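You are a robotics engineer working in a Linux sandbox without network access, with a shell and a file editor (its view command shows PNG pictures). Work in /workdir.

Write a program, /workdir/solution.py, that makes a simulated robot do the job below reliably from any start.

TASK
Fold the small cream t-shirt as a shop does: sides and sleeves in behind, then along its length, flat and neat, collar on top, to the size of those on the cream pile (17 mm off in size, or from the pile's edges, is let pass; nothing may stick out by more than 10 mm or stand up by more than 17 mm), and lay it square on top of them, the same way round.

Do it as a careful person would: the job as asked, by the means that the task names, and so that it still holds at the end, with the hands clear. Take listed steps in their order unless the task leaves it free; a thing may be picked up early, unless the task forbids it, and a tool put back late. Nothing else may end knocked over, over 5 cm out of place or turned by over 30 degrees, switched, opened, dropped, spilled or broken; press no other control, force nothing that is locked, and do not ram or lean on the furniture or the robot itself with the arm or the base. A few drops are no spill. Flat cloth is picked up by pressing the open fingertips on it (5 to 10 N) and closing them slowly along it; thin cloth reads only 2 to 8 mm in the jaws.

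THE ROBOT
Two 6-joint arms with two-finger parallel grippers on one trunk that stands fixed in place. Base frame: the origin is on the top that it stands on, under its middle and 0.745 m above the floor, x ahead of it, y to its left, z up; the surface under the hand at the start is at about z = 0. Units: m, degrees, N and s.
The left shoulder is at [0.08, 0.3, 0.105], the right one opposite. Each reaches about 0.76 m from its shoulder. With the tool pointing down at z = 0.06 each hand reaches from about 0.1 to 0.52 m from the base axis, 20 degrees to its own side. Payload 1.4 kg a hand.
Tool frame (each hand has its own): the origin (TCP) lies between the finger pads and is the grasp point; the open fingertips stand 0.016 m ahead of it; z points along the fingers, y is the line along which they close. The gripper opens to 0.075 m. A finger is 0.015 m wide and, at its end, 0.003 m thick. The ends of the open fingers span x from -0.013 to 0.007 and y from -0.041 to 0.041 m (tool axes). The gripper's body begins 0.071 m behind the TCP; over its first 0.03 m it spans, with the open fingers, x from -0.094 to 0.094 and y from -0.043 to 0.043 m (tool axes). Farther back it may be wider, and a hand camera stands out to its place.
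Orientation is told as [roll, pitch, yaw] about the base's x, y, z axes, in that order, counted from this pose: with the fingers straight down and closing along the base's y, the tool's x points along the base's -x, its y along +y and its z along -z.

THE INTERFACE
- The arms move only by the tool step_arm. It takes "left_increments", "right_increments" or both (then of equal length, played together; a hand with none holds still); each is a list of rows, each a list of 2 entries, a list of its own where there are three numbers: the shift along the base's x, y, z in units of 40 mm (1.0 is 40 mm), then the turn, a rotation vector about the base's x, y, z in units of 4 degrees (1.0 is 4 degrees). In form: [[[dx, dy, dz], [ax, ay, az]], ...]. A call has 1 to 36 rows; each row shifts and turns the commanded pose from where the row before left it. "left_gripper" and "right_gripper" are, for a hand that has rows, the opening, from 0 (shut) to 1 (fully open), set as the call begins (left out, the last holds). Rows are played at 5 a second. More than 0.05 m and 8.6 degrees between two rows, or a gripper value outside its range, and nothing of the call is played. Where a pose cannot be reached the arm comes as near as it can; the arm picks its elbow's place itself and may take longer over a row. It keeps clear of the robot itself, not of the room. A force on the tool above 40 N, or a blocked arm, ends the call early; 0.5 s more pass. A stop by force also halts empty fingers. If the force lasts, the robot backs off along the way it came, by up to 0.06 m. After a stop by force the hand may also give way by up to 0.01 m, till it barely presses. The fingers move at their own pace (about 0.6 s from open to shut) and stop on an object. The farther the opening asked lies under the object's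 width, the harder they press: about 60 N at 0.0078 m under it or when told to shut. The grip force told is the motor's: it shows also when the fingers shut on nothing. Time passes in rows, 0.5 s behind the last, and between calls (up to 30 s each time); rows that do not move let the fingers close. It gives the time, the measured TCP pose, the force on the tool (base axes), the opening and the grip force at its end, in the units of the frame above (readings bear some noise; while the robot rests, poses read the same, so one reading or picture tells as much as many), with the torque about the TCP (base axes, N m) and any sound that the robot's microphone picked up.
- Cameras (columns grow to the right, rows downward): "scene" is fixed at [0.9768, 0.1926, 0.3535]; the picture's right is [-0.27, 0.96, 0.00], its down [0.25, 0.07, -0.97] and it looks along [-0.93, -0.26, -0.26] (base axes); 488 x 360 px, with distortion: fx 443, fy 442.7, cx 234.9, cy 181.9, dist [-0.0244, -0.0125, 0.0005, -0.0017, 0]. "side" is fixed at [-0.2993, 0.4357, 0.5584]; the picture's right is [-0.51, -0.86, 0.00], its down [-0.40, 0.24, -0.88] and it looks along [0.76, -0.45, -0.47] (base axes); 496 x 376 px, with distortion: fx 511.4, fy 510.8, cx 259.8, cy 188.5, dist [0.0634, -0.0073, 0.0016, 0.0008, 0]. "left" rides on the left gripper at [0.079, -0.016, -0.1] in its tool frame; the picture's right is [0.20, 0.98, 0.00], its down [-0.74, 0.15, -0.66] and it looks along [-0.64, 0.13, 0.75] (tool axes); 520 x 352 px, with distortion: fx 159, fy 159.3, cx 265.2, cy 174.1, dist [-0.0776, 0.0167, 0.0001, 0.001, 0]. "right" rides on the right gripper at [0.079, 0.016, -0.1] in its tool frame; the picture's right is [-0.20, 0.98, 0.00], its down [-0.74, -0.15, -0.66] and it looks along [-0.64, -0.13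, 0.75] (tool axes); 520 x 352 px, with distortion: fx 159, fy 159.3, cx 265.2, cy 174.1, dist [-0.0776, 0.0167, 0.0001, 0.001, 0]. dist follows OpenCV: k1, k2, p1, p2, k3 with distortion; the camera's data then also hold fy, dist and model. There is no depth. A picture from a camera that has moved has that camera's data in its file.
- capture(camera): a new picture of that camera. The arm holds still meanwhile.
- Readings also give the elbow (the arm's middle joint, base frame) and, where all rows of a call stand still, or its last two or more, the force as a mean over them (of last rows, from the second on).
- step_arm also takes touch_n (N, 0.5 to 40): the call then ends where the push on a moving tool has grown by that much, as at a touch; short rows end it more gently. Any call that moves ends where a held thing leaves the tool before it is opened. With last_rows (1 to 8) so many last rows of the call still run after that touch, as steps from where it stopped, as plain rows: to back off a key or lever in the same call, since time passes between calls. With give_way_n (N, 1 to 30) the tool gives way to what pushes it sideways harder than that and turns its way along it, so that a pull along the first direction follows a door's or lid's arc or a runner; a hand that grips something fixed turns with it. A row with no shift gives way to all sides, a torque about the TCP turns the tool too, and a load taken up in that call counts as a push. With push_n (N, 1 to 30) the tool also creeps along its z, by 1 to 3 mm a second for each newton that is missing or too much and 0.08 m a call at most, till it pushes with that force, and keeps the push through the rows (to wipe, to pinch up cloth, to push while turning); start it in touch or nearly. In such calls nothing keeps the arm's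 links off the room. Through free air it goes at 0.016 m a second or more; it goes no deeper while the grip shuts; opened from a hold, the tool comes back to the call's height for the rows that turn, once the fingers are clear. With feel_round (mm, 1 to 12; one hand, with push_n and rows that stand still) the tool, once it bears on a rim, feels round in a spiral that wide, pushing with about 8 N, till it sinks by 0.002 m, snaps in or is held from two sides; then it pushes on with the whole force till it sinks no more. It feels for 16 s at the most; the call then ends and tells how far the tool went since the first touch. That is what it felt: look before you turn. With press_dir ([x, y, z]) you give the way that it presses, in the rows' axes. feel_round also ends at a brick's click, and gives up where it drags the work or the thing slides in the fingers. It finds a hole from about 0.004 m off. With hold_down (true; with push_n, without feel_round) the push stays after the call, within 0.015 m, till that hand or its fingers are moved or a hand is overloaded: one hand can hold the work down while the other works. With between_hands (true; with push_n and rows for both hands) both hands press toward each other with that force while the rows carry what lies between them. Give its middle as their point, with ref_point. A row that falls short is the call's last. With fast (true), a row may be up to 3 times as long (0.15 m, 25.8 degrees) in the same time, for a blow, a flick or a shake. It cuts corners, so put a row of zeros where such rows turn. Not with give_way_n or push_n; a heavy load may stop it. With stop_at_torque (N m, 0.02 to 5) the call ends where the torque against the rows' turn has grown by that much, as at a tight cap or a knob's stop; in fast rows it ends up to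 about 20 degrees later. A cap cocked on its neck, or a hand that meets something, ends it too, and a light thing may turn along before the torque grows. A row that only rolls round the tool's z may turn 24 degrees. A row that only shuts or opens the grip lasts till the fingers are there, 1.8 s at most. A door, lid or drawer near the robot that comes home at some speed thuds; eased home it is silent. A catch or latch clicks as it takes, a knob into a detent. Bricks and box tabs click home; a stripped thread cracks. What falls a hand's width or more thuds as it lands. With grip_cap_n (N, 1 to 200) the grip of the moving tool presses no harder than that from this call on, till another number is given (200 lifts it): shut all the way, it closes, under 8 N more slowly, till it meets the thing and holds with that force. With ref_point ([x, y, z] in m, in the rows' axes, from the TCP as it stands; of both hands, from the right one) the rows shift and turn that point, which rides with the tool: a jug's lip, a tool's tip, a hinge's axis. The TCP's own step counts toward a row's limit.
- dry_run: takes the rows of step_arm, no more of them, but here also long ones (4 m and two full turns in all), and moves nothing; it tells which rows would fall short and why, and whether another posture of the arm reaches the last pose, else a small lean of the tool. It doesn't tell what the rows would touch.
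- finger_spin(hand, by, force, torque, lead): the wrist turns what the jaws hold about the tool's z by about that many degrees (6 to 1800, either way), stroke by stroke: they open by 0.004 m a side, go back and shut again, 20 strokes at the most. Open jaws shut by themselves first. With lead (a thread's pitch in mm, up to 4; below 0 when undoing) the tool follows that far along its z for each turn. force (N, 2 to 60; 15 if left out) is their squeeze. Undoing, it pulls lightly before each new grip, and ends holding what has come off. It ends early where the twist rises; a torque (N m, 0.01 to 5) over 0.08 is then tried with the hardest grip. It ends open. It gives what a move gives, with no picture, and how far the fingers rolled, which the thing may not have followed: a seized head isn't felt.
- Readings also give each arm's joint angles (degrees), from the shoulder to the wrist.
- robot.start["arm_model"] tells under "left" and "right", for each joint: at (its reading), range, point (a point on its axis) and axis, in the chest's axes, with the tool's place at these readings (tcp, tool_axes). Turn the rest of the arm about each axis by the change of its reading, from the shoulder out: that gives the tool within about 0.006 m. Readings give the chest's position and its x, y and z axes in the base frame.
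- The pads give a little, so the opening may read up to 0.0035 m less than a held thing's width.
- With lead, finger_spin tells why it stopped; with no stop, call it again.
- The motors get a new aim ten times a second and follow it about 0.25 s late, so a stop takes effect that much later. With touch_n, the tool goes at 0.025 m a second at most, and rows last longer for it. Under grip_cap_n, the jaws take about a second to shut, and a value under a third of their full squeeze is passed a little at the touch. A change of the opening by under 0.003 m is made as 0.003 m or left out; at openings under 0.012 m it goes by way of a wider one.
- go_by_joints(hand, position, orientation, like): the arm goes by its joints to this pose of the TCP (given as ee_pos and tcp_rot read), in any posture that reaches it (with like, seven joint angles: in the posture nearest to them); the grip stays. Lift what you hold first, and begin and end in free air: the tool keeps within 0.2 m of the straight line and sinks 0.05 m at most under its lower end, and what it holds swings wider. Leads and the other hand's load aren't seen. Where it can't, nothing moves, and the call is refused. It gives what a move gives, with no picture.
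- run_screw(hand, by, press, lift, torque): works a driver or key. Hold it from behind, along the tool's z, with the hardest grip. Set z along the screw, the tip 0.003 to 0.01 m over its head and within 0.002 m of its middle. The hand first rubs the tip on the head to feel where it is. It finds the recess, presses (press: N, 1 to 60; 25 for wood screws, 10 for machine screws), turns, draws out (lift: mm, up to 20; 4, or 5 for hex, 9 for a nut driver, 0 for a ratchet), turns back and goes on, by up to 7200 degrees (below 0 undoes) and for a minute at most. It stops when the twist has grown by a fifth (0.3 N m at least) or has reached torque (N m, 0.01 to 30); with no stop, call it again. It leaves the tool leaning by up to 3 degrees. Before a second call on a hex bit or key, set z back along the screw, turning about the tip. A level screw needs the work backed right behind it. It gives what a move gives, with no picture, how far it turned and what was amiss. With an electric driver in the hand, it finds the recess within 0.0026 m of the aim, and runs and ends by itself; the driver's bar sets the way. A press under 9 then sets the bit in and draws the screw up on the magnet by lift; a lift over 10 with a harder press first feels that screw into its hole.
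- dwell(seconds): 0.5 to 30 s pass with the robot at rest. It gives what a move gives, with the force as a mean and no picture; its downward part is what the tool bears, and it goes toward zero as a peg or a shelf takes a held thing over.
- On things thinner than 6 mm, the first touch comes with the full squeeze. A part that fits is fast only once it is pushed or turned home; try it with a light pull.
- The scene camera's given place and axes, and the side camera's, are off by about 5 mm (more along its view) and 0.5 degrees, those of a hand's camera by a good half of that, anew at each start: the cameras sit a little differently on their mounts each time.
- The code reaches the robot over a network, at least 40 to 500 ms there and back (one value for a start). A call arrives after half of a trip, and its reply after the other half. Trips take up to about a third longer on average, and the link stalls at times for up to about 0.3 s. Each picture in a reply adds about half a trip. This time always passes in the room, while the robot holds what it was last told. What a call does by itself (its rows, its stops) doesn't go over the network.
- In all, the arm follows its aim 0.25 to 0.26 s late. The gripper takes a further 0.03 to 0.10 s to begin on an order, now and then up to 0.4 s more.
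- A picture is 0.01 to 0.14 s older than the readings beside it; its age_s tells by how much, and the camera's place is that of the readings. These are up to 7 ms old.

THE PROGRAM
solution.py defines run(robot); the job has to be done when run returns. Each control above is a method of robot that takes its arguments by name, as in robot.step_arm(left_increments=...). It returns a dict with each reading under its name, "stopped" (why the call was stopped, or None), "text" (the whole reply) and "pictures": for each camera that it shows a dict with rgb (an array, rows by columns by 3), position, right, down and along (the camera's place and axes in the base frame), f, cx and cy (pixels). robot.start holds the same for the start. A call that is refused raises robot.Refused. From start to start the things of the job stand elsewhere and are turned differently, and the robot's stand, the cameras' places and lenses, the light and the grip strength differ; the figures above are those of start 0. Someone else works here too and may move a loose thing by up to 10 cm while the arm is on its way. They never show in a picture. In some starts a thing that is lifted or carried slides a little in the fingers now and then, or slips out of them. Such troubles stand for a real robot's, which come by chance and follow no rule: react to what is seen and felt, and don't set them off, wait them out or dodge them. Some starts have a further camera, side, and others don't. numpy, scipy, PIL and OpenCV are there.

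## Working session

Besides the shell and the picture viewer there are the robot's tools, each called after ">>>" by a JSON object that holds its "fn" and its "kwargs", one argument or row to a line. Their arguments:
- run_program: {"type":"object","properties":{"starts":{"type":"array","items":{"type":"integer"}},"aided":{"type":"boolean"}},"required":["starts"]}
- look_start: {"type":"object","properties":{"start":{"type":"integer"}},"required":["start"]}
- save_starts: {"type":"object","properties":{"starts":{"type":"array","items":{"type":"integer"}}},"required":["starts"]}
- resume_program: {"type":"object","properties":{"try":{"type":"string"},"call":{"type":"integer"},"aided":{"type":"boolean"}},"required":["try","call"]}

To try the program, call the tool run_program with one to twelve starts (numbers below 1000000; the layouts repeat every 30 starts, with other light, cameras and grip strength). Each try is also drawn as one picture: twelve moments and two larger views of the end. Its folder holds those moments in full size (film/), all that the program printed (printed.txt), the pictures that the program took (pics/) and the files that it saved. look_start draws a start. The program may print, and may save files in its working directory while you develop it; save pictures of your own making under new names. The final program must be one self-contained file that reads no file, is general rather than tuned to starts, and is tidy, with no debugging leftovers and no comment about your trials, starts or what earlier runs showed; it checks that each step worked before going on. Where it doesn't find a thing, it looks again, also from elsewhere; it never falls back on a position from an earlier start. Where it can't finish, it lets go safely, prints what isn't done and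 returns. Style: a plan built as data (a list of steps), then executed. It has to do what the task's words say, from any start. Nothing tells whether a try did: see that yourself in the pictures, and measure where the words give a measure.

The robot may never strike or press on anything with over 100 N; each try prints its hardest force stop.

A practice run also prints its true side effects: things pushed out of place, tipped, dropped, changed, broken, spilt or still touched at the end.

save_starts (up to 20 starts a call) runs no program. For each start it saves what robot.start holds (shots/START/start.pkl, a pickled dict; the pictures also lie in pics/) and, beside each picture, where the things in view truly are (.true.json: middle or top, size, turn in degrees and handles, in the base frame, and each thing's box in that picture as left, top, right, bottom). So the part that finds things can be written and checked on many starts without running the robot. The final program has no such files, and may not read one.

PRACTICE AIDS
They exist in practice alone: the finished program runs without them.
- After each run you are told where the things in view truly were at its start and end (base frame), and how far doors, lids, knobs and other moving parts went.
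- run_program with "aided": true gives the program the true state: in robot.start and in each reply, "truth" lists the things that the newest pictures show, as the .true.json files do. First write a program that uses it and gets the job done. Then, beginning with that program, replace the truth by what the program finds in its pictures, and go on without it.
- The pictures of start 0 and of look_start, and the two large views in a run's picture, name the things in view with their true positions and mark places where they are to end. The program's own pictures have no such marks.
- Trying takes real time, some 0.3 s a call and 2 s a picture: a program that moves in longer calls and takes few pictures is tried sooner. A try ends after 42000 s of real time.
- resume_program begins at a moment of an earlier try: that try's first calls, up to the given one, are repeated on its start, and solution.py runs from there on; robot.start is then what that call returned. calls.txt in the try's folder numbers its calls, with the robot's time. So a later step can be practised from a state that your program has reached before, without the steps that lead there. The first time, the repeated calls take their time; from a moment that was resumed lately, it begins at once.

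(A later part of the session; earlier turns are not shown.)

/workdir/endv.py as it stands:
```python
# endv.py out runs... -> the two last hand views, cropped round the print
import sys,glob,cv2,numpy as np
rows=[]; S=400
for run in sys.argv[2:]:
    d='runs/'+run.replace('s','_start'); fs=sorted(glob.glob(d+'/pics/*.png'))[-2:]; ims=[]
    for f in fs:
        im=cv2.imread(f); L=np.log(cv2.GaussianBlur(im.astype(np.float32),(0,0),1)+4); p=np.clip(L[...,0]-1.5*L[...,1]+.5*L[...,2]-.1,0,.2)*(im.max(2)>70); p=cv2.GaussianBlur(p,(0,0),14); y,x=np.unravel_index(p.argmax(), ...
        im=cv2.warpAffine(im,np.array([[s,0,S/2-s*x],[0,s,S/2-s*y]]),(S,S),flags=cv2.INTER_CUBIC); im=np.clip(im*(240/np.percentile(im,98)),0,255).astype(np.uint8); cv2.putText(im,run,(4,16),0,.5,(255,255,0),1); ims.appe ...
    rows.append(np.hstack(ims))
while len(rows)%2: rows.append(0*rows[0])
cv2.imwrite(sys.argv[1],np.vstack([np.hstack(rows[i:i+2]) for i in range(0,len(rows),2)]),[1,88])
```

>>> {"fn": "run_program", "kwargs": {
  "starts": [360,361,363,364,367,370,371,375,377,379,380,388],
  "aided": false
}}

```text
start 360: the program ran to its end; ended at 327 s after 200 calls; force stops 0; side effects: none; picture: runs/075_start360/film.png
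truly, at the start (base frame, m): small cream t-shirt middle [0.342, 0.164, 0.002], its own corners (two of the hem, then the upper outer ends) [[0.579, 0.005, 0.002], [0.567, 0.338, 0.002], [0.22, 0.412, 0.003], [0.236, -0.092, 0.003]], the middle of its top edge [0.139, 0.157, 0.002], 100% lying open; folded cream t-shirt middle [0.495, -0.275, 0.031], turned 85.0 degrees; folded cream t-shirt middle [0.497, -0.262, 0.01], turned 82.0 degrees; paper offcut middle [0.42, 0.58, 0.015], its own corners [[0.477, 0.545, 0.015], [0.482, 0.605, 0.015], [0.363, 0.615, 0.015], [0.358, 0.555, 0.015]], 100% lying open; blank watercolour sheet middle [0.405, 0.73, 0.015], its own corners [[0.495, 0.675, 0.015], [0.489, 0.794, 0.015], [0.315, 0.785, 0.015], [0.321, 0.666, 0.015]], 100% lying open
truly, at the end (base frame, m): small cream t-shirt middle [0.513, -0.275, 0.055], its own corners (two of the hem, then the upper outer ends) [[0.466, -0.332, 0.048], [0.49, -0.23, 0.059], [0.464, -0.308, 0.052], [0.449, -0.227, 0.045]], the middle of its top edge [0.395, -0.261, 0.043], 27% lying open; folded cream t-shirt middle [0.496, -0.274, 0.031], turned 85.0 degrees; folded cream t-shirt middle [0.497, -0.261, 0.01], turned 82.0 degrees
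The shirt lies folded on the pile: it is 1 mm off in size, 7 mm off the pile's edges, 13 mm thicker than the others.

start 361: the program ran to its end; ended at 391 s after 214 calls; force stops 0; side effects: none; picture: runs/075_start361/film.png
truly, at the start (base frame, m): small cream t-shirt middle [0.431, -0.182, 0.002], its own corners (two of the hem, then the upper outer ends) [[0.222, 0.012, 0.002], [0.181, -0.318, 0.002], [0.513, -0.446, 0.003], [0.576, 0.054, 0.003]], the middle of its top edge [0.632, -0.207, 0.002], 100% lying open; folded cream t-shirt middle [0.364, 0.249, 0.031], turned -106.0 degrees; folded cream t-shirt middle [0.36, 0.242, 0.01], turned -109.0 degrees; paper offcut middle [0.28, -0.63, 0.015], its own corners [[0.223, -0.595, 0.015], [0.218, -0.655, 0.015], [0.337, -0.665, 0.015], [0.342, -0.605, 0.015]], 100% lying open
truly, at the end (base frame, m): small cream t-shirt middle [0.355, 0.244, 0.055], its own corners (two of the hem, then the upper outer ends) [[0.375, 0.248, 0.054], [0.392, 0.209, 0.055], [0.429, 0.288, 0.047], [0.403, 0.198, 0.044]], the middle of its top edge [0.477, 0.211, 0.04], 28% lying open; folded cream t-shirt middle [0.364, 0.25, 0.031], turned -106.0 degrees; folded cream t-shirt middle [0.359, 0.242, 0.01], turned -109.0 degrees; paper offcut middle [0.28, -0.63, 0.015], its own corners [[0.223, -0.595, 0.015], [0.218, -0.655, 0.015], [0.337, -0.665, 0.015], [0.342, -0.605, 0.015]], 100% lying open
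truly, parts that move: desk fan vanes turns from 0 (shut) to 180 (open) degrees: 0 at the start, 0 to 0 on the way, 0 at the end
The shirt lies folded on the pile: it is 11 mm off in size, 16 mm off the pile's edges, 16 mm thicker than the others.

start 363: the program ran to its end; ended at 311 s after 198 calls; force stops 0; side effects: none; picture: runs/075_start363/film.png
truly, at the start (base frame, m): small cream t-shirt middle [0.425, -0.163, 0.002], its own corners (two of the hem, then the upper outer ends) [[0.185, -0.008, 0.002], [0.202, -0.341, 0.002], [0.552, -0.409, 0.003], [0.527, 0.095, 0.003]], the middle of its top edge [0.628, -0.152, 0.002], 100% lying open; folded cream t-shirt middle [0.288, 0.33, 0.031], turned -74.0 degrees; folded cream t-shirt middle [0.29, 0.327, 0.01], turned -76.0 degrees; paper offcut middle [0.28, -0.58, 0.015], its own corners [[0.223, -0.545, 0.015], [0.218, -0.605, 0.015], [0.337, -0.615, 0.015], [0.342, -0.555, 0.015]], 100% lying open; desk fan middle [0.702, -0.595, 0.215], turned -20.0 degrees
truly, at the end (base frame, m): small cream t-shirt middle [0.279, 0.324, 0.055], its own corners (two of the hem, then the upper outer ends) [[0.329, 0.382, 0.049], [0.352, 0.298, 0.045], [0.322, 0.384, 0.057], [0.362, 0.308, 0.043]], the middle of its top edge [0.389, 0.362, 0.043], 27% lying open; folded cream t-shirt middle [0.288, 0.33, 0.031], turned -74.0 degrees; folded cream t-shirt middle [0.29, 0.327, 0.01], turned -76.0 degrees; paper offcut middle [0.28, -0.58, 0.015], its own corners [[0.223, -0.545, 0.015], [0.218, -0.605, 0.015], [0.337, -0.615, 0.015], [0.342, -0.555, 0.015]], 100% lying open
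The shirt lies folded on the pile: it is 3 mm off in size, 15 mm off the pile's edges, 17 mm thicker than the others.

start 364: the program ran to its end; ended at 358 s after 204 calls; force stops 0; side effects: none; picture: runs/075_start364/film.png
truly, at the start (base frame, m): small cream t-shirt middle [0.378, -0.126, 0.002], its own corners (two of the hem, then the upper outer ends) [[0.175, 0.074, 0.002], [0.124, -0.255, 0.002], [0.452, -0.392, 0.002], [0.53, 0.106, 0.003]], the middle of its top edge [0.579, -0.157, 0.002], 100% lying open; folded cream t-shirt middle [0.349, 0.264, 0.031], turned -83.0 degrees; folded cream t-shirt middle [0.351, 0.26, 0.01], turned -86.0 degrees; paper offcut middle [0.28, -0.58, 0.015], its own corners [[0.223, -0.545, 0.015], [0.218, -0.605, 0.015], [0.337, -0.615, 0.015], [0.342, -0.555, 0.015]], 100% lying open; desk fan middle [0.702, -0.595, 0.215], turned -20.0 degrees
truly, at the end (base frame, m): small cream t-shirt middle [0.334, 0.257, 0.054], its own corners (two of the hem, then the upper outer ends) [[0.374, 0.267, 0.056], [0.394, 0.239, 0.051], [0.388, 0.312, 0.062], [0.406, 0.225, 0.045]], the middle of its top edge [0.45, 0.283, 0.043], 28% lying open; folded cream t-shirt middle [0.349, 0.264, 0.031], turned -83.0 degrees; folded cream t-shirt middle [0.351, 0.26, 0.01], turned -86.0 degrees; paper offcut middle [0.28, -0.58, 0.015], its own corners [[0.223, -0.545, 0.015], [0.218, -0.605, 0.015], [0.337, -0.615, 0.015], [0.342, -0.555, 0.015]], 100% lying open
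The shirt lies folded on the pile: it is 4 mm off in size, 6 mm off the pile's edges, 17 mm thicker than the others.

start 367: the program ran to its end; ended at 314 s after 201 calls; force stops 0; side effects: none; picture: runs/075_start367/film.png
truly, at the start (base frame, m): small cream t-shirt middle [0.381, -0.123, 0.002], its own corners (two of the hem, then the upper outer ends) [[0.127, 0.006, 0.002], [0.177, -0.323, 0.002], [0.532, -0.355, 0.003], [0.456, 0.144, 0.003]], the middle of its top edge [0.582, -0.092, 0.002], 100% lying open; folded cream t-shirt middle [0.358, 0.298, 0.031], turned -99.0 degrees; folded cream t-shirt middle [0.355, 0.284, 0.01], turned -101.0 degrees; desk fan middle [0.602, -0.595, 0.215], turned -20.0 degrees; desk fan speed dial middle [0.578, -0.661, 0.062], turned to 0.0 degrees (shut 0.0, open 120.0); desk fan vanes middle [0.587, -0.635, 0.28], turned to 0.0 degrees (shut 0.0, open 180.0)
truly, at the end (base frame, m): small cream t-shirt middle [0.348, 0.295, 0.054], its own corners (two of the hem, then the upper outer ends) [[0.415, 0.305, 0.047], [0.406, 0.25, 0.046], [0.42, 0.328, 0.056], [0.401, 0.234, 0.05]], the middle of its top edge [0.467, 0.277, 0.043], 28% lying open; folded cream t-shirt middle [0.357, 0.298, 0.031], turned -98.0 degrees; folded cream t-shirt middle [0.355, 0.284, 0.01], turned -101.0 degrees; paper offcut middle [0.18, -0.58, 0.015], its own corners [[0.123, -0.545, 0.015], [0.118, -0.605, 0.015], [0.237, -0.615, 0.015], [0.242, -0.555, 0.015]], 100% lying open; desk fan middle [0.602, -0.595, 0.215], turned -20.0 degrees
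truly, parts that move: desk fan speed dial turns from 0 (shut) to 120 (open) degrees: 0 at the start, 0 to 0 on the way, 0 at the end; desk fan vanes turns from 0 (shut) to 180 (open) degrees: 0 at the start, 0 to 0 on the way, 0 at the end
The shirt lies folded on the pile: it is 9 mm off in size, 12 mm off the pile's edges, 14 mm thicker than the others.

start 370: the program ran to its end; ended at 295 s after 195 calls; force stops 0; side effects: none; picture: runs/075_start370/film.png
truly, at the start (base frame, m): small cream t-shirt middle [0.397, -0.111, 0.002], its own corners (two of the hem, then the upper outer ends) [[0.168, 0.058, 0.002], [0.164, -0.275, 0.002], [0.509, -0.365, 0.003], [0.515, 0.14, 0.003]], the middle of its top edge [0.6, -0.114, 0.002], 100% lying open; folded cream t-shirt middle [0.382, 0.346, 0.031], turned -83.0 degrees; folded cream t-shirt middle [0.384, 0.342, 0.01], turned -86.0 degrees; paper offcut middle [0.23, -0.53, 0.015], its own corners [[0.173, -0.495, 0.015], [0.168, -0.555, 0.015], [0.287, -0.565, 0.015], [0.292, -0.505, 0.015]], 100% lying open; desk fan middle [0.652, -0.545, 0.215], turned -20.0 degrees; desk fan vanes middle [0.637, -0.585, 0.28], turned to 0.0 degrees (shut 0.0, open 180.0); blank watercolour sheet middle [0.245, -0.68, 0.015], its own corners [[0.155, -0.625, 0.015], [0.161, -0.744, 0.015], [0.335, -0.735, 0.015], [0.329, -0.616, 0.015]], 100% lying open
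truly, at the end (base frame, m): small cream t-shirt middle [0.369, 0.347, 0.055], its own corners (two of the hem, then the upper outer ends) [[0.43, 0.388, 0.047], [0.427, 0.338, 0.049], [0.425, 0.399, 0.055], [0.44, 0.316, 0.043]], the middle of its top edge [0.485, 0.36, 0.043], 27% lying open; folded cream t-shirt middle [0.382, 0.347, 0.031], turned -83.0 degrees; folded cream t-shirt middle [0.384, 0.342, 0.01], turned -86.0 degrees; paper offcut middle [0.23, -0.53, 0.015], its own corners [[0.173, -0.495, 0.015], [0.168, -0.555, 0.015], [0.287, -0.565, 0.015], [0.292, -0.505, 0.015]], 100% lying open; desk fan middle [0.652, -0.545, 0.215], turned -20.0 degrees; desk fan vanes middle [0.637, -0.585, 0.28], turned to 0.0 degrees (shut 0.0, open 180.0)
truly, parts that move: desk fan vanes turns from 0 (shut) to 180 (open) degrees: 0 at the start, 0 to 0 on the way, 0 at the end; desk fan speed dial turns from 0 (shut) to 120 (open) degrees: 0 at the start, 0 to 0 on the way, 0 at the end
The shirt lies folded on the pile: it is 5 mm off in size, 4 mm off the pile's edges, 10 mm thicker than the others.

start 371: the program ran to its end; ended at 344 s after 204 calls; force stops 0; side effects: none; picture: runs/075_start371/film.png
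truly, at the start (base frame, m): small cream t-shirt middle [0.363, -0.091, 0.002], its own corners (two of the hem, then the upper outer ends) [[0.126, 0.068, 0.002], [0.137, -0.264, 0.002], [0.486, -0.339, 0.003], [0.47, 0.165, 0.003]], the middle of its top edge [0.566, -0.084, 0.002], 100% lying open; folded cream t-shirt middle [0.401, 0.331, 0.031], turned -70.0 degrees; folded cream t-shirt middle [0.403, 0.325, 0.01], turned -73.0 degrees; paper offcut middle [0.23, -0.53, 0.015], its own corners [[0.173, -0.495, 0.015], [0.168, -0.555, 0.015], [0.287, -0.565, 0.015], [0.292, -0.505, 0.015]], 100% lying open; desk fan middle [0.652, -0.545, 0.215], turned -20.0 degrees; desk fan speed dial middle [0.628, -0.611, 0.062], turned to 0.0 degrees (shut 0.0, open 120.0); desk fan vanes middle [0.637, -0.585, 0.28], turned to 0.0 degrees (shut 0.0, open 180.0); blank watercolour sheet middle [0.245, -0.68, 0.015], its own corners [[0.155, -0.625, 0.015], [0.161, -0.744, 0.015], [0.335, -0.735, 0.015], [0.329, -0.616, 0.015]], 100% lying open
truly, at the end (base frame, m): small cream t-shirt middle [0.383, 0.327, 0.054], its own corners (two of the hem, then the upper outer ends) [[0.429, 0.386, 0.049], [0.423, 0.322, 0.053], [0.427, 0.385, 0.056], [0.453, 0.307, 0.058]], the middle of its top edge [0.496, 0.347, 0.043], 27% lying open; folded cream t-shirt middle [0.397, 0.33, 0.031], turned -70.0 degrees; folded cream t-shirt middle [0.4, 0.323, 0.01], turned -72.0 degrees; paper offcut middle [0.23, -0.53, 0.015], its own corners [[0.173, -0.495, 0.015], [0.168, -0.555, 0.015], [0.287, -0.565, 0.015], [0.292, -0.505, 0.015]], 100% lying open; desk fan middle [0.652, -0.545, 0.215], turned -20.0 degrees; desk fan vanes middle [0.637, -0.585, 0.28], turned to 0.0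 degrees (shut 0.0, open 180.0)
truly, parts that move: desk fan speed dial turns from 0 (shut) to 120 (open) degrees: 0 at the start, 0 to 0 on the way, 0 at the end; desk fan vanes turns from 0 (shut) to 180 (open) degrees: 0 at the start, 0 to 0 on the way, 0 at the end
The shirt lies folded on the pile: it is 4 mm off in size, 9 mm off the pile's edges, 12 mm thicker than the others.

start 375: the program ran to its end; ended at 378 s after 196 calls; force stops 0; side effects: none; picture: runs/075_start375/film.png
truly, at the start (base frame, m): small cream t-shirt middle [0.297, 0.062, 0.002], its own corners (two of the hem, then the upper outer ends) [[0.529, -0.103, 0.002], [0.528, 0.23, 0.002], [0.181, 0.314, 0.003], [0.184, -0.191, 0.003]], the middle of its top edge [0.094, 0.061, 0.002], 100% lying open; folded cream t-shirt middle [0.403, -0.365, 0.031], turned 84.0 degrees; folded cream t-shirt middle [0.406, -0.351, 0.01], turned 81.0 degrees; paper offcut middle [0.37, 0.53, 0.015], its own corners [[0.427, 0.495, 0.015], [0.432, 0.555, 0.015], [0.313, 0.565, 0.015], [0.308, 0.505, 0.015]], 100% lying open; blank watercolour sheet middle [0.355, 0.68, 0.015], its own corners [[0.445, 0.625, 0.015], [0.439, 0.744, 0.015], [0.265, 0.735, 0.015], [0.271, 0.616, 0.015]], 100% lying open
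truly, at the end (base frame, m): small cream t-shirt middle [0.411, -0.37, 0.055], its own corners (two of the hem, then the upper outer ends) [[0.366, -0.397, 0.055], [0.337, -0.336, 0.046], [0.345, -0.419, 0.065], [0.339, -0.316, 0.05]], the middle of its top edge [0.305, -0.371, 0.043], 26% lying open; folded cream t-shirt middle [0.404, -0.365, 0.031], turned 84.0 degrees; folded cream t-shirt middle [0.406, -0.351, 0.01], turned 81.0 degrees; paper offcut middle [0.37, 0.53, 0.015], its own corners [[0.427, 0.495, 0.015], [0.432, 0.555, 0.015], [0.313, 0.565, 0.015], [0.308, 0.505, 0.015]], 100% lying open
Not done as asked: it is 4 mm off in size, 17 mm off the pile's edges, 13 mm thicker than the others.

start 377: the program ran to its end; ended at 380 s after 211 calls; force stops 0; side effects: none; picture: runs/075_start377/film.png
truly, at the start (base frame, m): small cream t-shirt middle [0.363, -0.163, 0.002], its own corners (two of the hem, then the upper outer ends) [[0.124, -0.007, 0.002], [0.139, -0.34, 0.002], [0.489, -0.41, 0.003], [0.466, 0.095, 0.003]], the middle of its top edge [0.566, -0.154, 0.002], 100% lying open; folded cream t-shirt middle [0.302, 0.28, 0.031], turned -58.0 degrees; folded cream t-shirt middle [0.304, 0.269, 0.01], turned -61.0 degrees; paper offcut middle [0.28, -0.58, 0.015], its own corners [[0.223, -0.545, 0.015], [0.218, -0.605, 0.015], [0.337, -0.615, 0.015], [0.342, -0.555, 0.015]], 100% lying open; desk fan middle [0.702, -0.595, 0.215], turned -20.0 degrees
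truly, at the end (base frame, m): small cream t-shirt middle [0.285, 0.261, 0.054], its own corners (two of the hem, then the upper outer ends) [[0.326, 0.319, 0.048], [0.31, 0.235, 0.059], [0.306, 0.343, 0.052], [0.359, 0.254, 0.043]], the middle of its top edge [0.381, 0.338, 0.043], 29% lying open; folded cream t-shirt middle [0.302, 0.28, 0.031], turned -58.0 degrees; folded cream t-shirt middle [0.304, 0.269, 0.01], turned -61.0 degrees; paper offcut middle [0.28, -0.58, 0.015], its own corners [[0.223, -0.545, 0.015], [0.218, -0.605, 0.015], [0.337, -0.615, 0.015], [0.342, -0.555, 0.015]], 100% lying open
The shirt lies folded on the pile: it is 5 mm off in size, 14 mm off the pile's edges, 10 mm thicker than the others.

start 379: the program ran to its end; ended at 334 s after 200 calls; force stops 0; side effects: none; picture: runs/075_start379/film.png
truly, at the start (base frame, m): small cream t-shirt middle [0.364, -0.127, 0.002], its own corners (two of the hem, then the upper outer ends) [[0.104, -0.01, 0.002], [0.17, -0.336, 0.002], [0.526, -0.351, 0.003], [0.426, 0.143, 0.003]], the middle of its top edge [0.563, -0.086, 0.002], 100% lying open; folded cream t-shirt middle [0.267, 0.276, 0.031], turned -103.0 degrees; folded cream t-shirt middle [0.263, 0.266, 0.01], turned -105.0 degrees; paper offcut middle [0.28, -0.58, 0.015], its own corners [[0.223, -0.545, 0.015], [0.218, -0.605, 0.015], [0.337, -0.615, 0.015], [0.342, -0.555, 0.015]], 100% lying open; desk fan middle [0.702, -0.595, 0.215], turned -20.0 degrees
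truly, at the end (base frame, m): small cream t-shirt middle [0.251, 0.278, 0.056], its own corners (two of the hem, then the upper outer ends) [[0.28, 0.274, 0.053], [0.281, 0.244, 0.053], [0.314, 0.313, 0.053], [0.289, 0.208, 0.045]], the middle of its top edge [0.371, 0.25, 0.043], 27% lying open; folded cream t-shirt middle [0.266, 0.276, 0.031], turned -103.0 degrees; folded cream t-shirt middle [0.263, 0.265, 0.01], turned -105.0 degrees; paper offcut middle [0.28, -0.58, 0.015], its own corners [[0.223, -0.545, 0.015], [0.218, -0.605, 0.015], [0.337, -0.615, 0.015], [0.342, -0.555, 0.015]], 100% lying open
The shirt lies folded on the pile: it is 12 mm off in size, 9 mm off the pile's edges, 11 mm thicker than the others.

start 380: the program ran to its end; ended at 323 s after 211 calls; force stops 0; side effects: none; picture: runs/075_start380/film.png
truly, at the start (base frame, m): small cream t-shirt middle [0.318, 0.12, 0.002], its own corners (two of the hem, then the upper outer ends) [[0.559, -0.033, 0.002], [0.539, 0.299, 0.002], [0.189, 0.365, 0.003], [0.218, -0.139, 0.003]], the middle of its top edge [0.115, 0.108, 0.002], 100% lying open; folded cream t-shirt middle [0.466, -0.206, 0.031], turned 74.0 degrees; folded cream t-shirt middle [0.471, -0.198, 0.01], turned 71.0 degrees; paper offcut middle [0.42, 0.58, 0.015], its own corners [[0.477, 0.545, 0.015], [0.482, 0.605, 0.015], [0.363, 0.615, 0.015], [0.358, 0.555, 0.015]], 100% lying open; blank watercolour sheet middle [0.405, 0.73, 0.015], its own corners [[0.495, 0.675, 0.015], [0.489, 0.794, 0.015], [0.315, 0.785, 0.015], [0.321, 0.666, 0.015]], 100% lying open
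truly, at the end (base frame, m): small cream t-shirt middle [0.479, -0.203, 0.054], its own corners (two of the hem, then the upper outer ends) [[0.407, -0.197, 0.052], [0.423, -0.147, 0.048], [0.417, -0.222, 0.058], [0.436, -0.135, 0.053]], the middle of its top edge [0.37, -0.171, 0.043], 27% lying open; folded cream t-shirt middle [0.468, -0.204, 0.031], turned 75.0 degrees; folded cream t-shirt middle [0.472, -0.196, 0.01], turned 72.0 degrees
The shirt lies folded on the pile: it is 3 mm off in size, 16 mm off the pile's edges, 13 mm thicker than the others.

start 388: the program ran to its end; ended at 310 s after 200 calls; force stops 0; side effects: none; picture: runs/075_start388/film.png
truly, at the start (base frame, m): small cream t-shirt middle [0.381, -0.081, 0.002], its own corners (two of the hem, then the upper outer ends) [[0.12, 0.033, 0.002], [0.19, -0.292, 0.002], [0.546, -0.303, 0.003], [0.44, 0.19, 0.003]], the middle of its top edge [0.579, -0.038, 0.002], 100% lying open; folded cream t-shirt middle [0.355, 0.35, 0.031], turned -57.0 degrees; folded cream t-shirt middle [0.357, 0.339, 0.01], turned -59.0 degrees; paper offcut middle [0.23, -0.53, 0.015], its own corners [[0.173, -0.495, 0.015], [0.168, -0.555, 0.015], [0.287, -0.565, 0.015], [0.292, -0.505, 0.015]], 100% lying open; desk fan middle [0.652, -0.545, 0.215], turned -20.0 degrees; desk fan speed dial middle [0.628, -0.611, 0.062], turned to 0.0 degrees (shut 0.0, open 120.0); desk fan vanes middle [0.637, -0.585, 0.28], turned to 0.0 degrees (shut 0.0, open 180.0); blank watercolour sheet middle [0.245, -0.68, 0.015], its own corners [[0.155, -0.625, 0.015], [0.161, -0.744, 0.015], [0.335, -0.735, 0.015], [0.329, -0.616, 0.015]], 100% lying open
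truly, at the end (base frame, m): small cream t-shirt middle [0.341, 0.34, 0.055], its own corners (two of the hem, then the upper outer ends) [[0.396, 0.402, 0.046], [0.397, 0.312, 0.053], [0.365, 0.417, 0.063], [0.406, 0.313, 0.047]], the middle of its top edge [0.453, 0.391, 0.043], 27% lying open; folded cream t-shirt middle [0.354, 0.349, 0.031], turned -56.0 degrees; folded cream t-shirt middle [0.357, 0.338, 0.01], turned -59.0 degrees; paper offcut middle [0.23, -0.53, 0.015], its own corners [[0.173, -0.495, 0.015], [0.168, -0.555, 0.015], [0.287, -0.565, 0.015], [0.292, -0.505, 0.015]], 100% lying open; desk fan middle [0.652, -0.545, 0.215], turned -20.0 degrees; desk fan vanes middle [0.637, -0.585, 0.28], turned to 0.0 degrees (shut 0.0, open 180.0)
truly, parts that move: desk fan speed dial turns from 0 (shut) to 120 (open) degrees: 0 at the start, 0 to 0 on the way, 0 at the end; desk fan vanes turns from 0 (shut) to 180 (open) degrees: 0 at the start, 0 to 0 on the way, 0 at the end
The shirt lies folded on the pile: it is 8 mm off in size, 10 mm off the pile's edges, 15 mm thicker than the others.
```

```bash
cd /workdir && export OMP_NUM_THREADS=1 OPENBLAS_NUM_THREADS=1 && python endv.py v/e.jpg 075s360 075s361 075s363 075s364 075s367 075s370 && python endv.py v/e2.jpg 075s371 075s375 075s377 075s379 075s380 075s388 && cat > tr075.py <<'EOF'
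import numpy as np
# start: middle, hem1, hem2, cuff1, cuff2, neck, pile, yaw
T={360:([.513,-.275],[.466,-.332],[.49,-.23],[.464,-.308],[.449,-.227],[.395,-.261],[.496,-.274],85),
361:([.355,.244],[.375,.248],[.392,.209],[.429,.288],[.403,.198],[.477,.211],[.364,.25],-106),
363:([.279,.324],[.329,.382],[.352,.298],[.322,.384],[.362,.308],[.389,.362],[.288,.33],-74),
364:([.334,.257],[.374,.267],[.394,.239],[.388,.312],[.406,.225],[.45,.283],[.349,.264],-83),
367:([.348,.295],[.415,.305],[.406,.25],[.42,.328],[.401,.234],[.467,.277],[.357,.298],-98),
370:([.369,.347],[.43,.388],[.427,.338],[.425,.399],[.44,.316],[.485,.36],[.382,.347],-83),
371:([.383,.327],[.429,.386],[.423,.322],[.427,.385],[.453,.307],[.496,.347],[.397,.33],-70),
375:([.411,-.37],[.366,-.397],[.337,-.336],[.345,-.419],[.339,-.316],[.305,-.371],[.404,-.365],84),
377:([.285,.261],[.326,.319],[.31,.235],[.306,.343],[.359,.254],[.381,.338],[.302,.28],-58),
379:([.251,.278],[.28,.274],[.281,.244],[.314,.313],[.289,.208],[.371,.25],[.266,.276],-103),
380:([.479,-.203],[.407,-.197],[.423,-.147],[.417,-.222],[.436,-.135],[.37,-.171],[.468,-.204],75),
388:([.341,.34],[.396,.402],[.397,.312],[.365,.417],[.406,.313],[.453,.391],[.354,.349],-56)}
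if __name__=='__main__':
  for s,t in T.items():
    a=np.radians(t[-1]+270); al=np.array([np.cos(a),np.sin(a)]); M=np.array([[-al[1],al[0]],al]); P=(np.array(t[:6])-t[6])@M.T*1e3
    print(s,'mid %3.0f,%3.0f  hem %3.0f,%3.0f %3.0f,%3.0f cuffs %3.0f,%3.0f %3.0f,%3.0f neck %3.0f,%4.0f'%tuple(P.ravel()),' turn %.1f'%np.degrees(np.arctan2(P[0,0]-P[5,0],P[0,1]-P[5,1])))
EOF
python tr075.py
```

```text
360 mid   0, 17  hem -60,-25  43,-10 cuffs -37,-29  43,-51 neck   4,-102  turn -1.8
361 mid   8,  7  hem  -1,-11  32,-38 cuffs -54,-52  39,-52 neck   6,-119  turn 0.9
363 mid   3, 10  hem -39,-54  48,-53 cuffs -43,-48  42,-65 neck  -3,-106  turn 3.1
364 mid   5, 16  hem   0,-25  30,-42 cuffs -43,-45  46,-52 neck  -7,-103  turn 5.6
367 mid   4,  8  hem -15,-56  41,-55 cuffs -38,-58  57,-52 neck   5,-112  turn -0.6
370 mid  -2, 13  hem -35,-53  14,-44 cuffs -46,-49  38,-54 neck  -0,-104  turn -0.6
371 mid  -2, 14  hem -42,-49  16,-22 cuffs -41,-47  41,-45 neck  18, -99  turn -10.0
375 mid  -4,  7  hem -36,-34  22,-70 cuffs -60,-53  42,-70 neck -16, -98  turn 6.5
377 mid   7, 24  hem -20,-41  42, 17 cuffs -51,-37  52,-35 neck  -7, -98  turn 6.7
379 mid   1, 15  hem  -1,-14  28,-22 cuffs -47,-38  61,-38 neck   2,-108  turn -0.1
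380 mid   4, 10  hem  -9,-61  43,-58 cuffs -31,-45  58,-49 neck   7,-103  turn -1.4
388 mid   0, 16  hem -20,-64  55,-15 cuffs -50,-47  59,-23 neck  21,-106  turn -9.5
```

View /workdir/v/e.jpg

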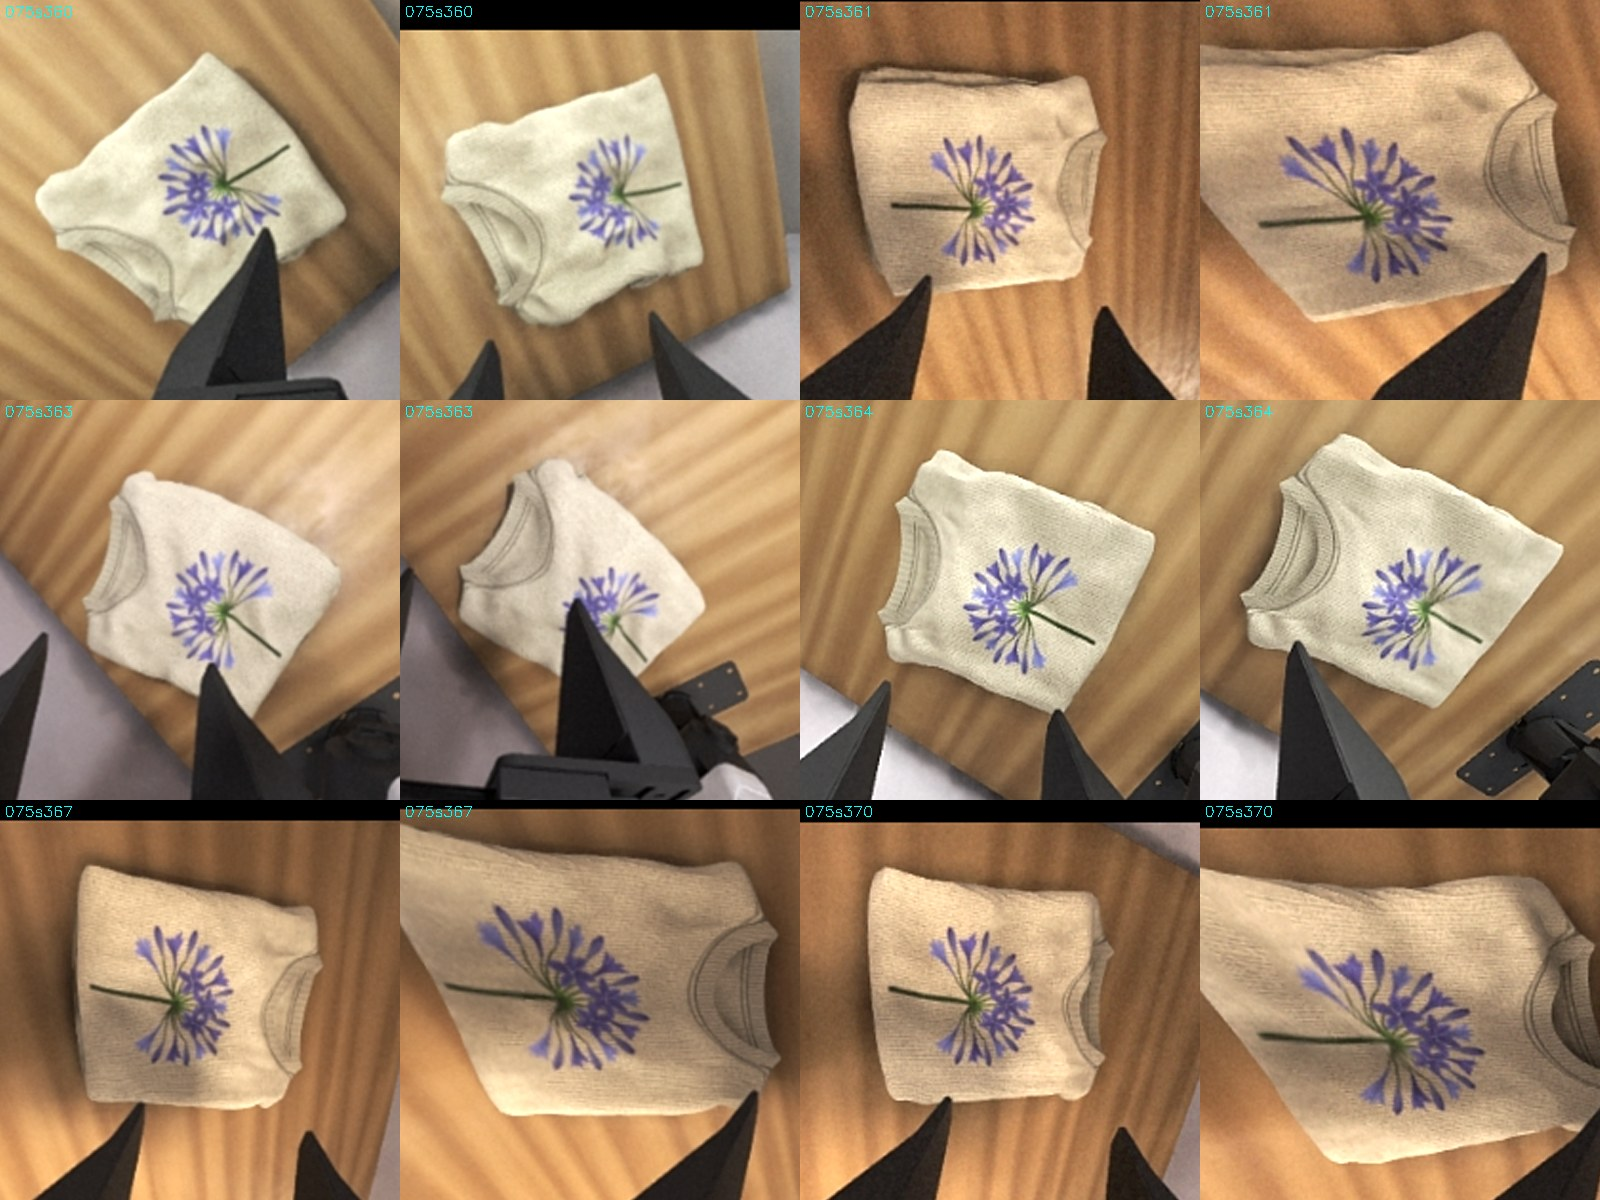

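View /workdir/v/e2.jpg

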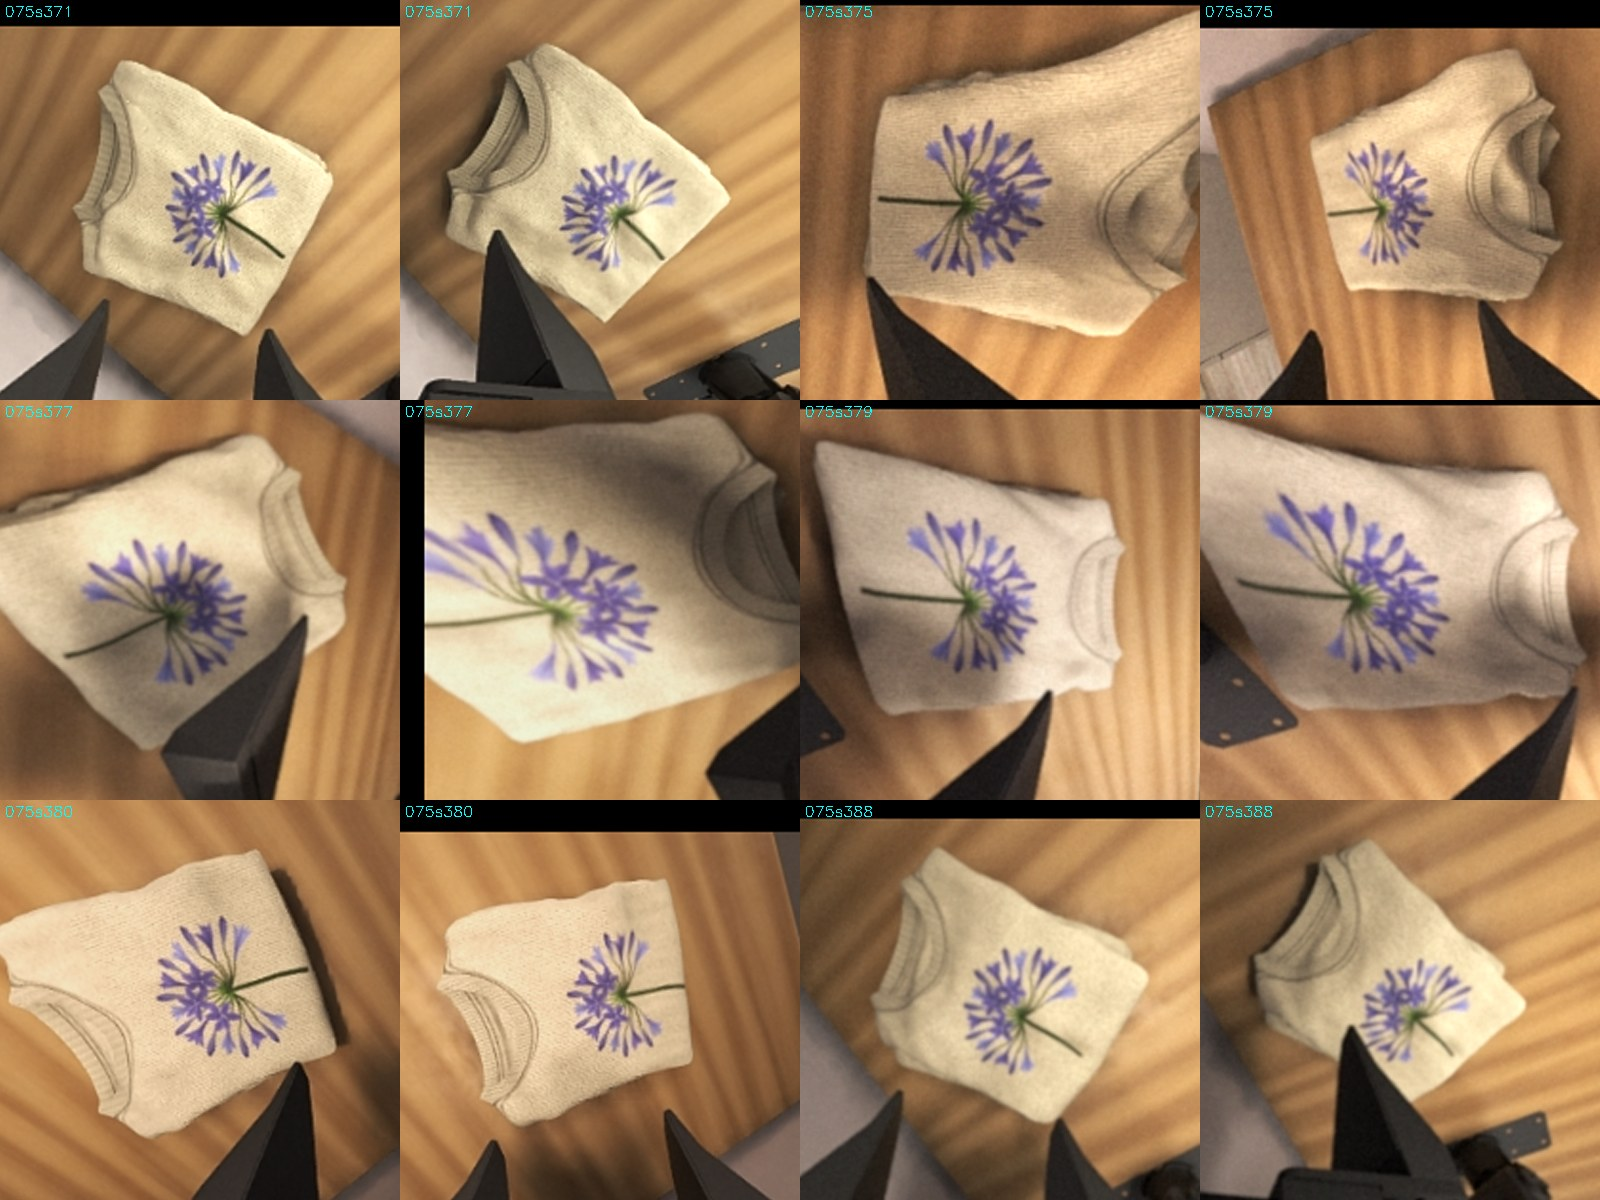

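```bash
cd /workdir && sed -n 140,330p src/p2.py; cat top.py | head -40
```

```text
class Shirt(Thing):
    """The shirt. Further values: stretch, shear, bend, loft, three for each folded edge, and their thickness."""

    LENGTH, HALF_BODY, HALF_SPAN = 0.434, 0.1664, 0.256
    PATTERN = np.array([(0, 0.001), (0.03, -0.002), (0.054, -0.012), (0.066, -0.001), (0.135, 0.0275), (0.165, 0.042),
                        (HALF_SPAN, 0.095), (0.202, 0.184), (0.166, 0.17), (HALF_BODY, LENGTH), (0, LENGTH)])
    PRINT = np.array([0.0, 0.15])
    PATCHES = np.array([(0, 0.122), (-0.034, 0.14), (0.034, 0.14), (-0.034, 0.172), (0.034, 0.172), (0, 0.16),
                        (0, 0.22)])
    HEIGHT, ROLL = 0.003, 0.006
    SPREAD = np.array([0.04, 0.04, 0.12] + [0.0003] * 4 + [0.008] * 6 + [0.003])
    EDGE = {1: slice(7, 10), -1: slice(10, 13)}

    def __init__(self):
        self.values = np.zeros(len(self.SPREAD))
        self.folded, self.print_image = [], None
        self.retrace()

    @property
    def middle(self):
        return self.lay([0, self.extent / 2], 0.0)

    def edge(self, side, along, values=None):
        """How far the folded edge on that side lies from the middle line."""
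        top, hem, bulge = (self.values if values is None else values)[self.EDGE[side]]
        share = along / self.LENGTH
        return top + (hem - top) * share + 4 * bulge * share * (1 - share)

    def midway(self, along):
        """The place on the table midway between the folded edges."""
        return self.warp([(self.edge(1, along) - self.edge(-1, along)) / 2, along], 0.0)

    def retrace(self, extent=LENGTH):
        """Trace the outline as it is with the sides that are folded, as far as extent from the neck."""
        flat, normals = both_halves(*trace(self.PATTERN))
        owner = np.zeros(len(flat))
        for side in self.folded:
            keep = side * flat[:, 0] < 0.078
            along = np.arange(0.025, self.LENGTH - 0.01, 0.009)
            flat = np.vstack([flat[keep], np.column_stack([0 * along, along])])
            normals = np.vstack([normals[keep], np.tile([side, 0], (len(along), 1))])
            owner = np.r_[owner[keep], np.full(len(along), side)]
        keep = flat[:, 1] <= extent
        self.extent, self.flat, self.normals, self.owner = extent, flat[keep], normals[keep], owner[keep]
        self.roughness = np.where(self.owner != 0, 0.003, 0.002 if self.folded else 0.0012)

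    def warp(self, flat, height, values=None):
        values = self.values if values is None else values
        stretch, shear, bend = values[3:6]
        across, along = np.moveaxis(np.asarray(flat, float), -1, 0)
        middle = along - self.LENGTH / 2
        bent = [across + bend * middle ** 2, along + stretch * middle + across * (shear - 2 * bend * middle)]
        return self.lay(np.stack(bent, -1), height, values)

    def outline(self, values=None, eye=UP):
        """Points of the outline; a folded edge is round, so its outline depends on where the eye is."""
        values = self.values if values is None else values
        flat, rolled = self.flat.copy(), self.owner != 0
        for side in self.folded:
            flat[self.owner == side, 0] = side * self.edge(side, flat[self.owner == side, 1], values)
        slant = np.arctan2(((flat - self.own(eye)) * self.normals).sum(-1), eye[2])
        flat += (rolled * self.ROLL * (np.cos(slant) - 1))[:, None] * self.normals
        loft = (slant > 0) * values[13]
        rolled_height = self.ROLL * (1 + np.sin(slant)) + loft
        plain_height = self.HEIGHT + 0.001 * len(self.folded) + 0.4 * loft
        return self.warp(flat, np.where(rolled, rolled_height, plain_height), values)

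    def on_print(self, flat, values=None):
        return self.warp(flat, self.HEIGHT + (self.values if values is None else values)[6], values)

    def print_in(self, view):
        """The chest as the view shows it, one pixel to the millimetre."""
        grid = np.stack(np.meshgrid(np.arange(-80, 81), np.arange(75, 266)), -1) / 1000
        return view.from_above(view.light, self.on_print(grid)).astype(np.float32)

    def marks(self, view):
        found, half, reach = [], 16, 9
        if self.print_image is not None:
            seen = self.print_in(view)
            for patch in self.PATCHES[self.PATCHES[:, 1] < self.extent]:
                column, row = np.round(patch * 1000).astype(int) + [80, -75]
                known, window = (image[row - size:row + size + 1, column - size:column + size + 1]
                                 for image, size in ((self.print_image, half), (seen, half + reach)))
                if np.isnan(known).any() or np.isnan(window).mean() > 0.1:
                    continue
                scores = cv2.matchTemplate(np.nan_to_num(window, nan=np.nanmedian(window)), known, cv2.TM_CCOEFF_NORMED)
                weights = np.maximum(scores - scores.max() + 0.04, 0)
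                shift = np.array([(weights * index).sum() for index in np.indices(scores.shape)[::-1]]) / weights.sum()
                if scores.max() > 0.72 and np.abs(shift - reach).max() < reach - 1.5:
                    found.append((patch, view.project(self.on_print(patch + (shift - reach) / 1000))))
        return np.array(found).reshape(-1, 2, 2).transpose(1, 0, 2)


class Pile(Thing):
    """The top shirt of the pile. Further values: its height."""

    SIZE, THICKNESS = np.array([0.189, 0.229]), 0.021
    PATTERN = np.array([(0, -0.102), (0.03, -0.104), (0.054, -0.111), (0.066, -0.103), (0.091, -0.095), (0.092, 0.1),
                        (0.08, 0.112), (0, 0.112)])
    PRINT = np.array([0.0, 0.048])
    HEIGHT = 0.029
    SPREAD = np.array([0.04, 0.04, 0.12, 0.002])

    def __init__(self):
        self.values = np.zeros(len(self.SPREAD))
        self.flat, self.normals = both_halves(*trace(self.PATTERN))
        self.roughness = np.full(len(self.flat), 0.003)

    @property
    def top(self):
        return self.HEIGHT + self.values[3] + 0.013

    @property
    def near_and_far(self):
        """The hand on the pile's side, and the other."""
        return SIDES[::1 if self.values[1] > 0 else -1]

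    @property
    def outer_side(self):
        """Which way along across leads away from the robot's middle."""
        return np.sign(self.across[1] * self.values[1])

    def outline(self, values=None, eye=UP):
        return self.lay(self.flat, self.HEIGHT + (self.values if values is None else values)[3], values)

    def facing(self, view):
        """The edges behind which the camera sees the table and not the shirt below."""
        return ((self.flat - self.own(view.place)) * self.normals).sum(-1) > 0.3 * (view.place[2] - self.HEIGHT)

    def distance(self, places):
        beyond = np.abs(self.own(places)) - self.SIZE / 2
        beyond = np.concatenate([beyond, places[..., 2:] - self.top], -1)
        return np.linalg.norm(np.maximum(beyond, 0), axis=-1) + np.minimum(beyond.max(-1), 0)


class Packet(Thing):
    """The shirt once it is folded. Further values: the height that it lies at, its thickness, and six of shape."""

    PATTERN = np.array([(0, -0.102), (0.03, -0.104), (0.054, -0.113), (0.066, -0.103), (0.091, -0.094), (0.086, 0.1),
                        (0.074, 0.113), (0, 0.113)])
    PRINT, INK = Pile.PRINT, np.array([0.0, 0.02])
    HEIGHT, RELIEF = 0.018, 1.0
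    SPREAD = np.array([0.015, 0.015, 0.05, 0.0003, 0.15, 0.005, 0.005, 0.008, 0.003, 0.004, 0.007])

    def __init__(self):
        self.values = np.zeros(len(self.SPREAD))
        self.flat, self.normals = both_halves(*trace(self.PATTERN))
        self.roughness = np.full(len(self.flat), 0.0035)
        across, along = np.clip(self.flat / [0.08, 0.1], -1, 1).T
        side, none = np.sign(across) * (np.abs(across) > 0.85), 0 * along
        # Width at the shoulders and at the fold, length, shear, one side longer, and the collar off the middle.
        self.shapes = np.array([(side * (1 - along) / 2, none), (side * (1 + along) / 2, none), (none, along / 2),
                                (along, across), (none, along * across), ((side == 0) & (along < 0), none)]).T
        self.thickness = np.interp(along, [-1.0, -0.5, 1.0], [0.012, 0.028, 0.034])

    @property
    def middle(self):
        return self.lay([0, 0], self.values[3] + self.HEIGHT)

    def shape(self, values=None):
        return self.flat + self.shapes @ (self.values if values is None else values)[5:]

    def half_width(self, along):
        return np.interp(along, [-0.1, 0.1], self.PATTERN[4:6, 0] + self.values[5:7])

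    def outline(self, values=None, eye=UP):
        """Points of the outline: high up on the edges that the eye looks over, low down on those that it faces."""
        values = self.values if values is None else values
        slant = np.arctan2(((self.flat - self.own(eye)) * self.normals).sum(-1), eye[2])
        height = (1 + values[4]) * self.thickness * (0.5 + 0.35 * np.tanh(3 * slant))
        return self.lay(self.shape(values), values[3] + height, values)

    def print_place(self, views):
        """The middle of the ink that both views show on top."""
        grid = np.stack(np.meshgrid(*[np.arange(-0.1, 0.1, 0.004)] * 2), -1) + self.PRINT
        places = self.lay(grid, self.values[3] + 0.028)
        ink = np.nan_to_num(np.fmin(*[view.ink(places) for view in views]))
        return np.average(places.reshape(-1, 3), 0, ink.ravel() + 1e-9)

    def greatest_thickness(self, views):
        """Each place of the print, which lies over the most layers, is at the height at which two views agree on it."""
        def pattern(view, height, aside):
            light = view.from_above(view.light, self.lay(grid + [aside, 0], self.values[3] + height))
            return np.nan_to_num(light - cv2.GaussianBlur(light, (9, 9), 2.0))

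        def agreement(height, aside):
            first, second = pattern(views[0], height, aside), pattern(views[1], height, -aside)
            both, *each = (cv2.GaussianBlur(image, (0, 0), 5) for image in (first * second, first ** 2, second ** 2))
            return both / np.sqrt(np.prod(np.add(each, 5e-4), 0))

# top.py out cols size run ... -> the end, seen from above by the near hand, in the estimated pile frame; also the strip before the last fold with run:strip
import sys,pickle,glob,cv2,numpy as np
exec(''.join(open('/workdir/src/%s.py'%n).read() for n in ('p1','p2')),globals())
def load(run): return pickle.load(open(glob.glob('/workdir/runs/'+run.replace('s','_start')+'')[0]+'/views.pkl','rb'))
def mk(d):
    v=View(d['pic'],d['side'],d['q'],d['tcp'],d['tool'],d['gap']); v.place,v.axes,v.obstacles=d['place'],d['axes'],d['obstacles']; return v
if __name__=='__main__':
  out,cols,size=sys.argv[1],int(sys.argv[2]),int(sys.argv[3]); ims=[]
  for run in sys.argv[4:]:
    D=load(run.split(':')[0]); V=[d for d in D['views'] if 'step' in d]; V=V[-2:]; P=Pile(); P.values=V[-1]['pile']
    d=min(V,key=lambda d:np.linalg.norm(d['place'][:2]-P.values[:2])); v=mk(d); h=.16
    g=np.stack(np.meshgrid(np.linspace(h,-h,size),np.linspace(-h,h,size)),-1)*[-1,1]; px=v.project(P.lay(g*[-1,1],.052)).astype(np.float32)
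    im=cv2.remap(d['pic']['rgb'][:,:,::-1].copy(),px[...,0],px[...,1],cv2.INTER_CUBIC); im=np.clip(im*(240/np.percentile(im,98)),0,255).astype(np.uint8)
    f=lambda p:tuple(np.round((np.array(p)*[-1,1]+h)/(2*h)*size).astype(int).tolist())
    cv2.rectangle(im,f((-.0945,-.1145)),f((.0945,.1145)),(0,200,0),1); cv2.rectangle(im,f((-.1115,-.1315)),f((.1115,.1315)),(0,0,255),1); cv2.putText(im,run,(4,16),0,.5,(255,255,0),1); ims.append(im)
  while len(ims)%cols: ims.append(0*ims[0])
  cv2.imwrite(out,np.vstack([np.hstack(ims[i:i+cols]) for i in range(0,len(ims),cols)]),[1,88])
```

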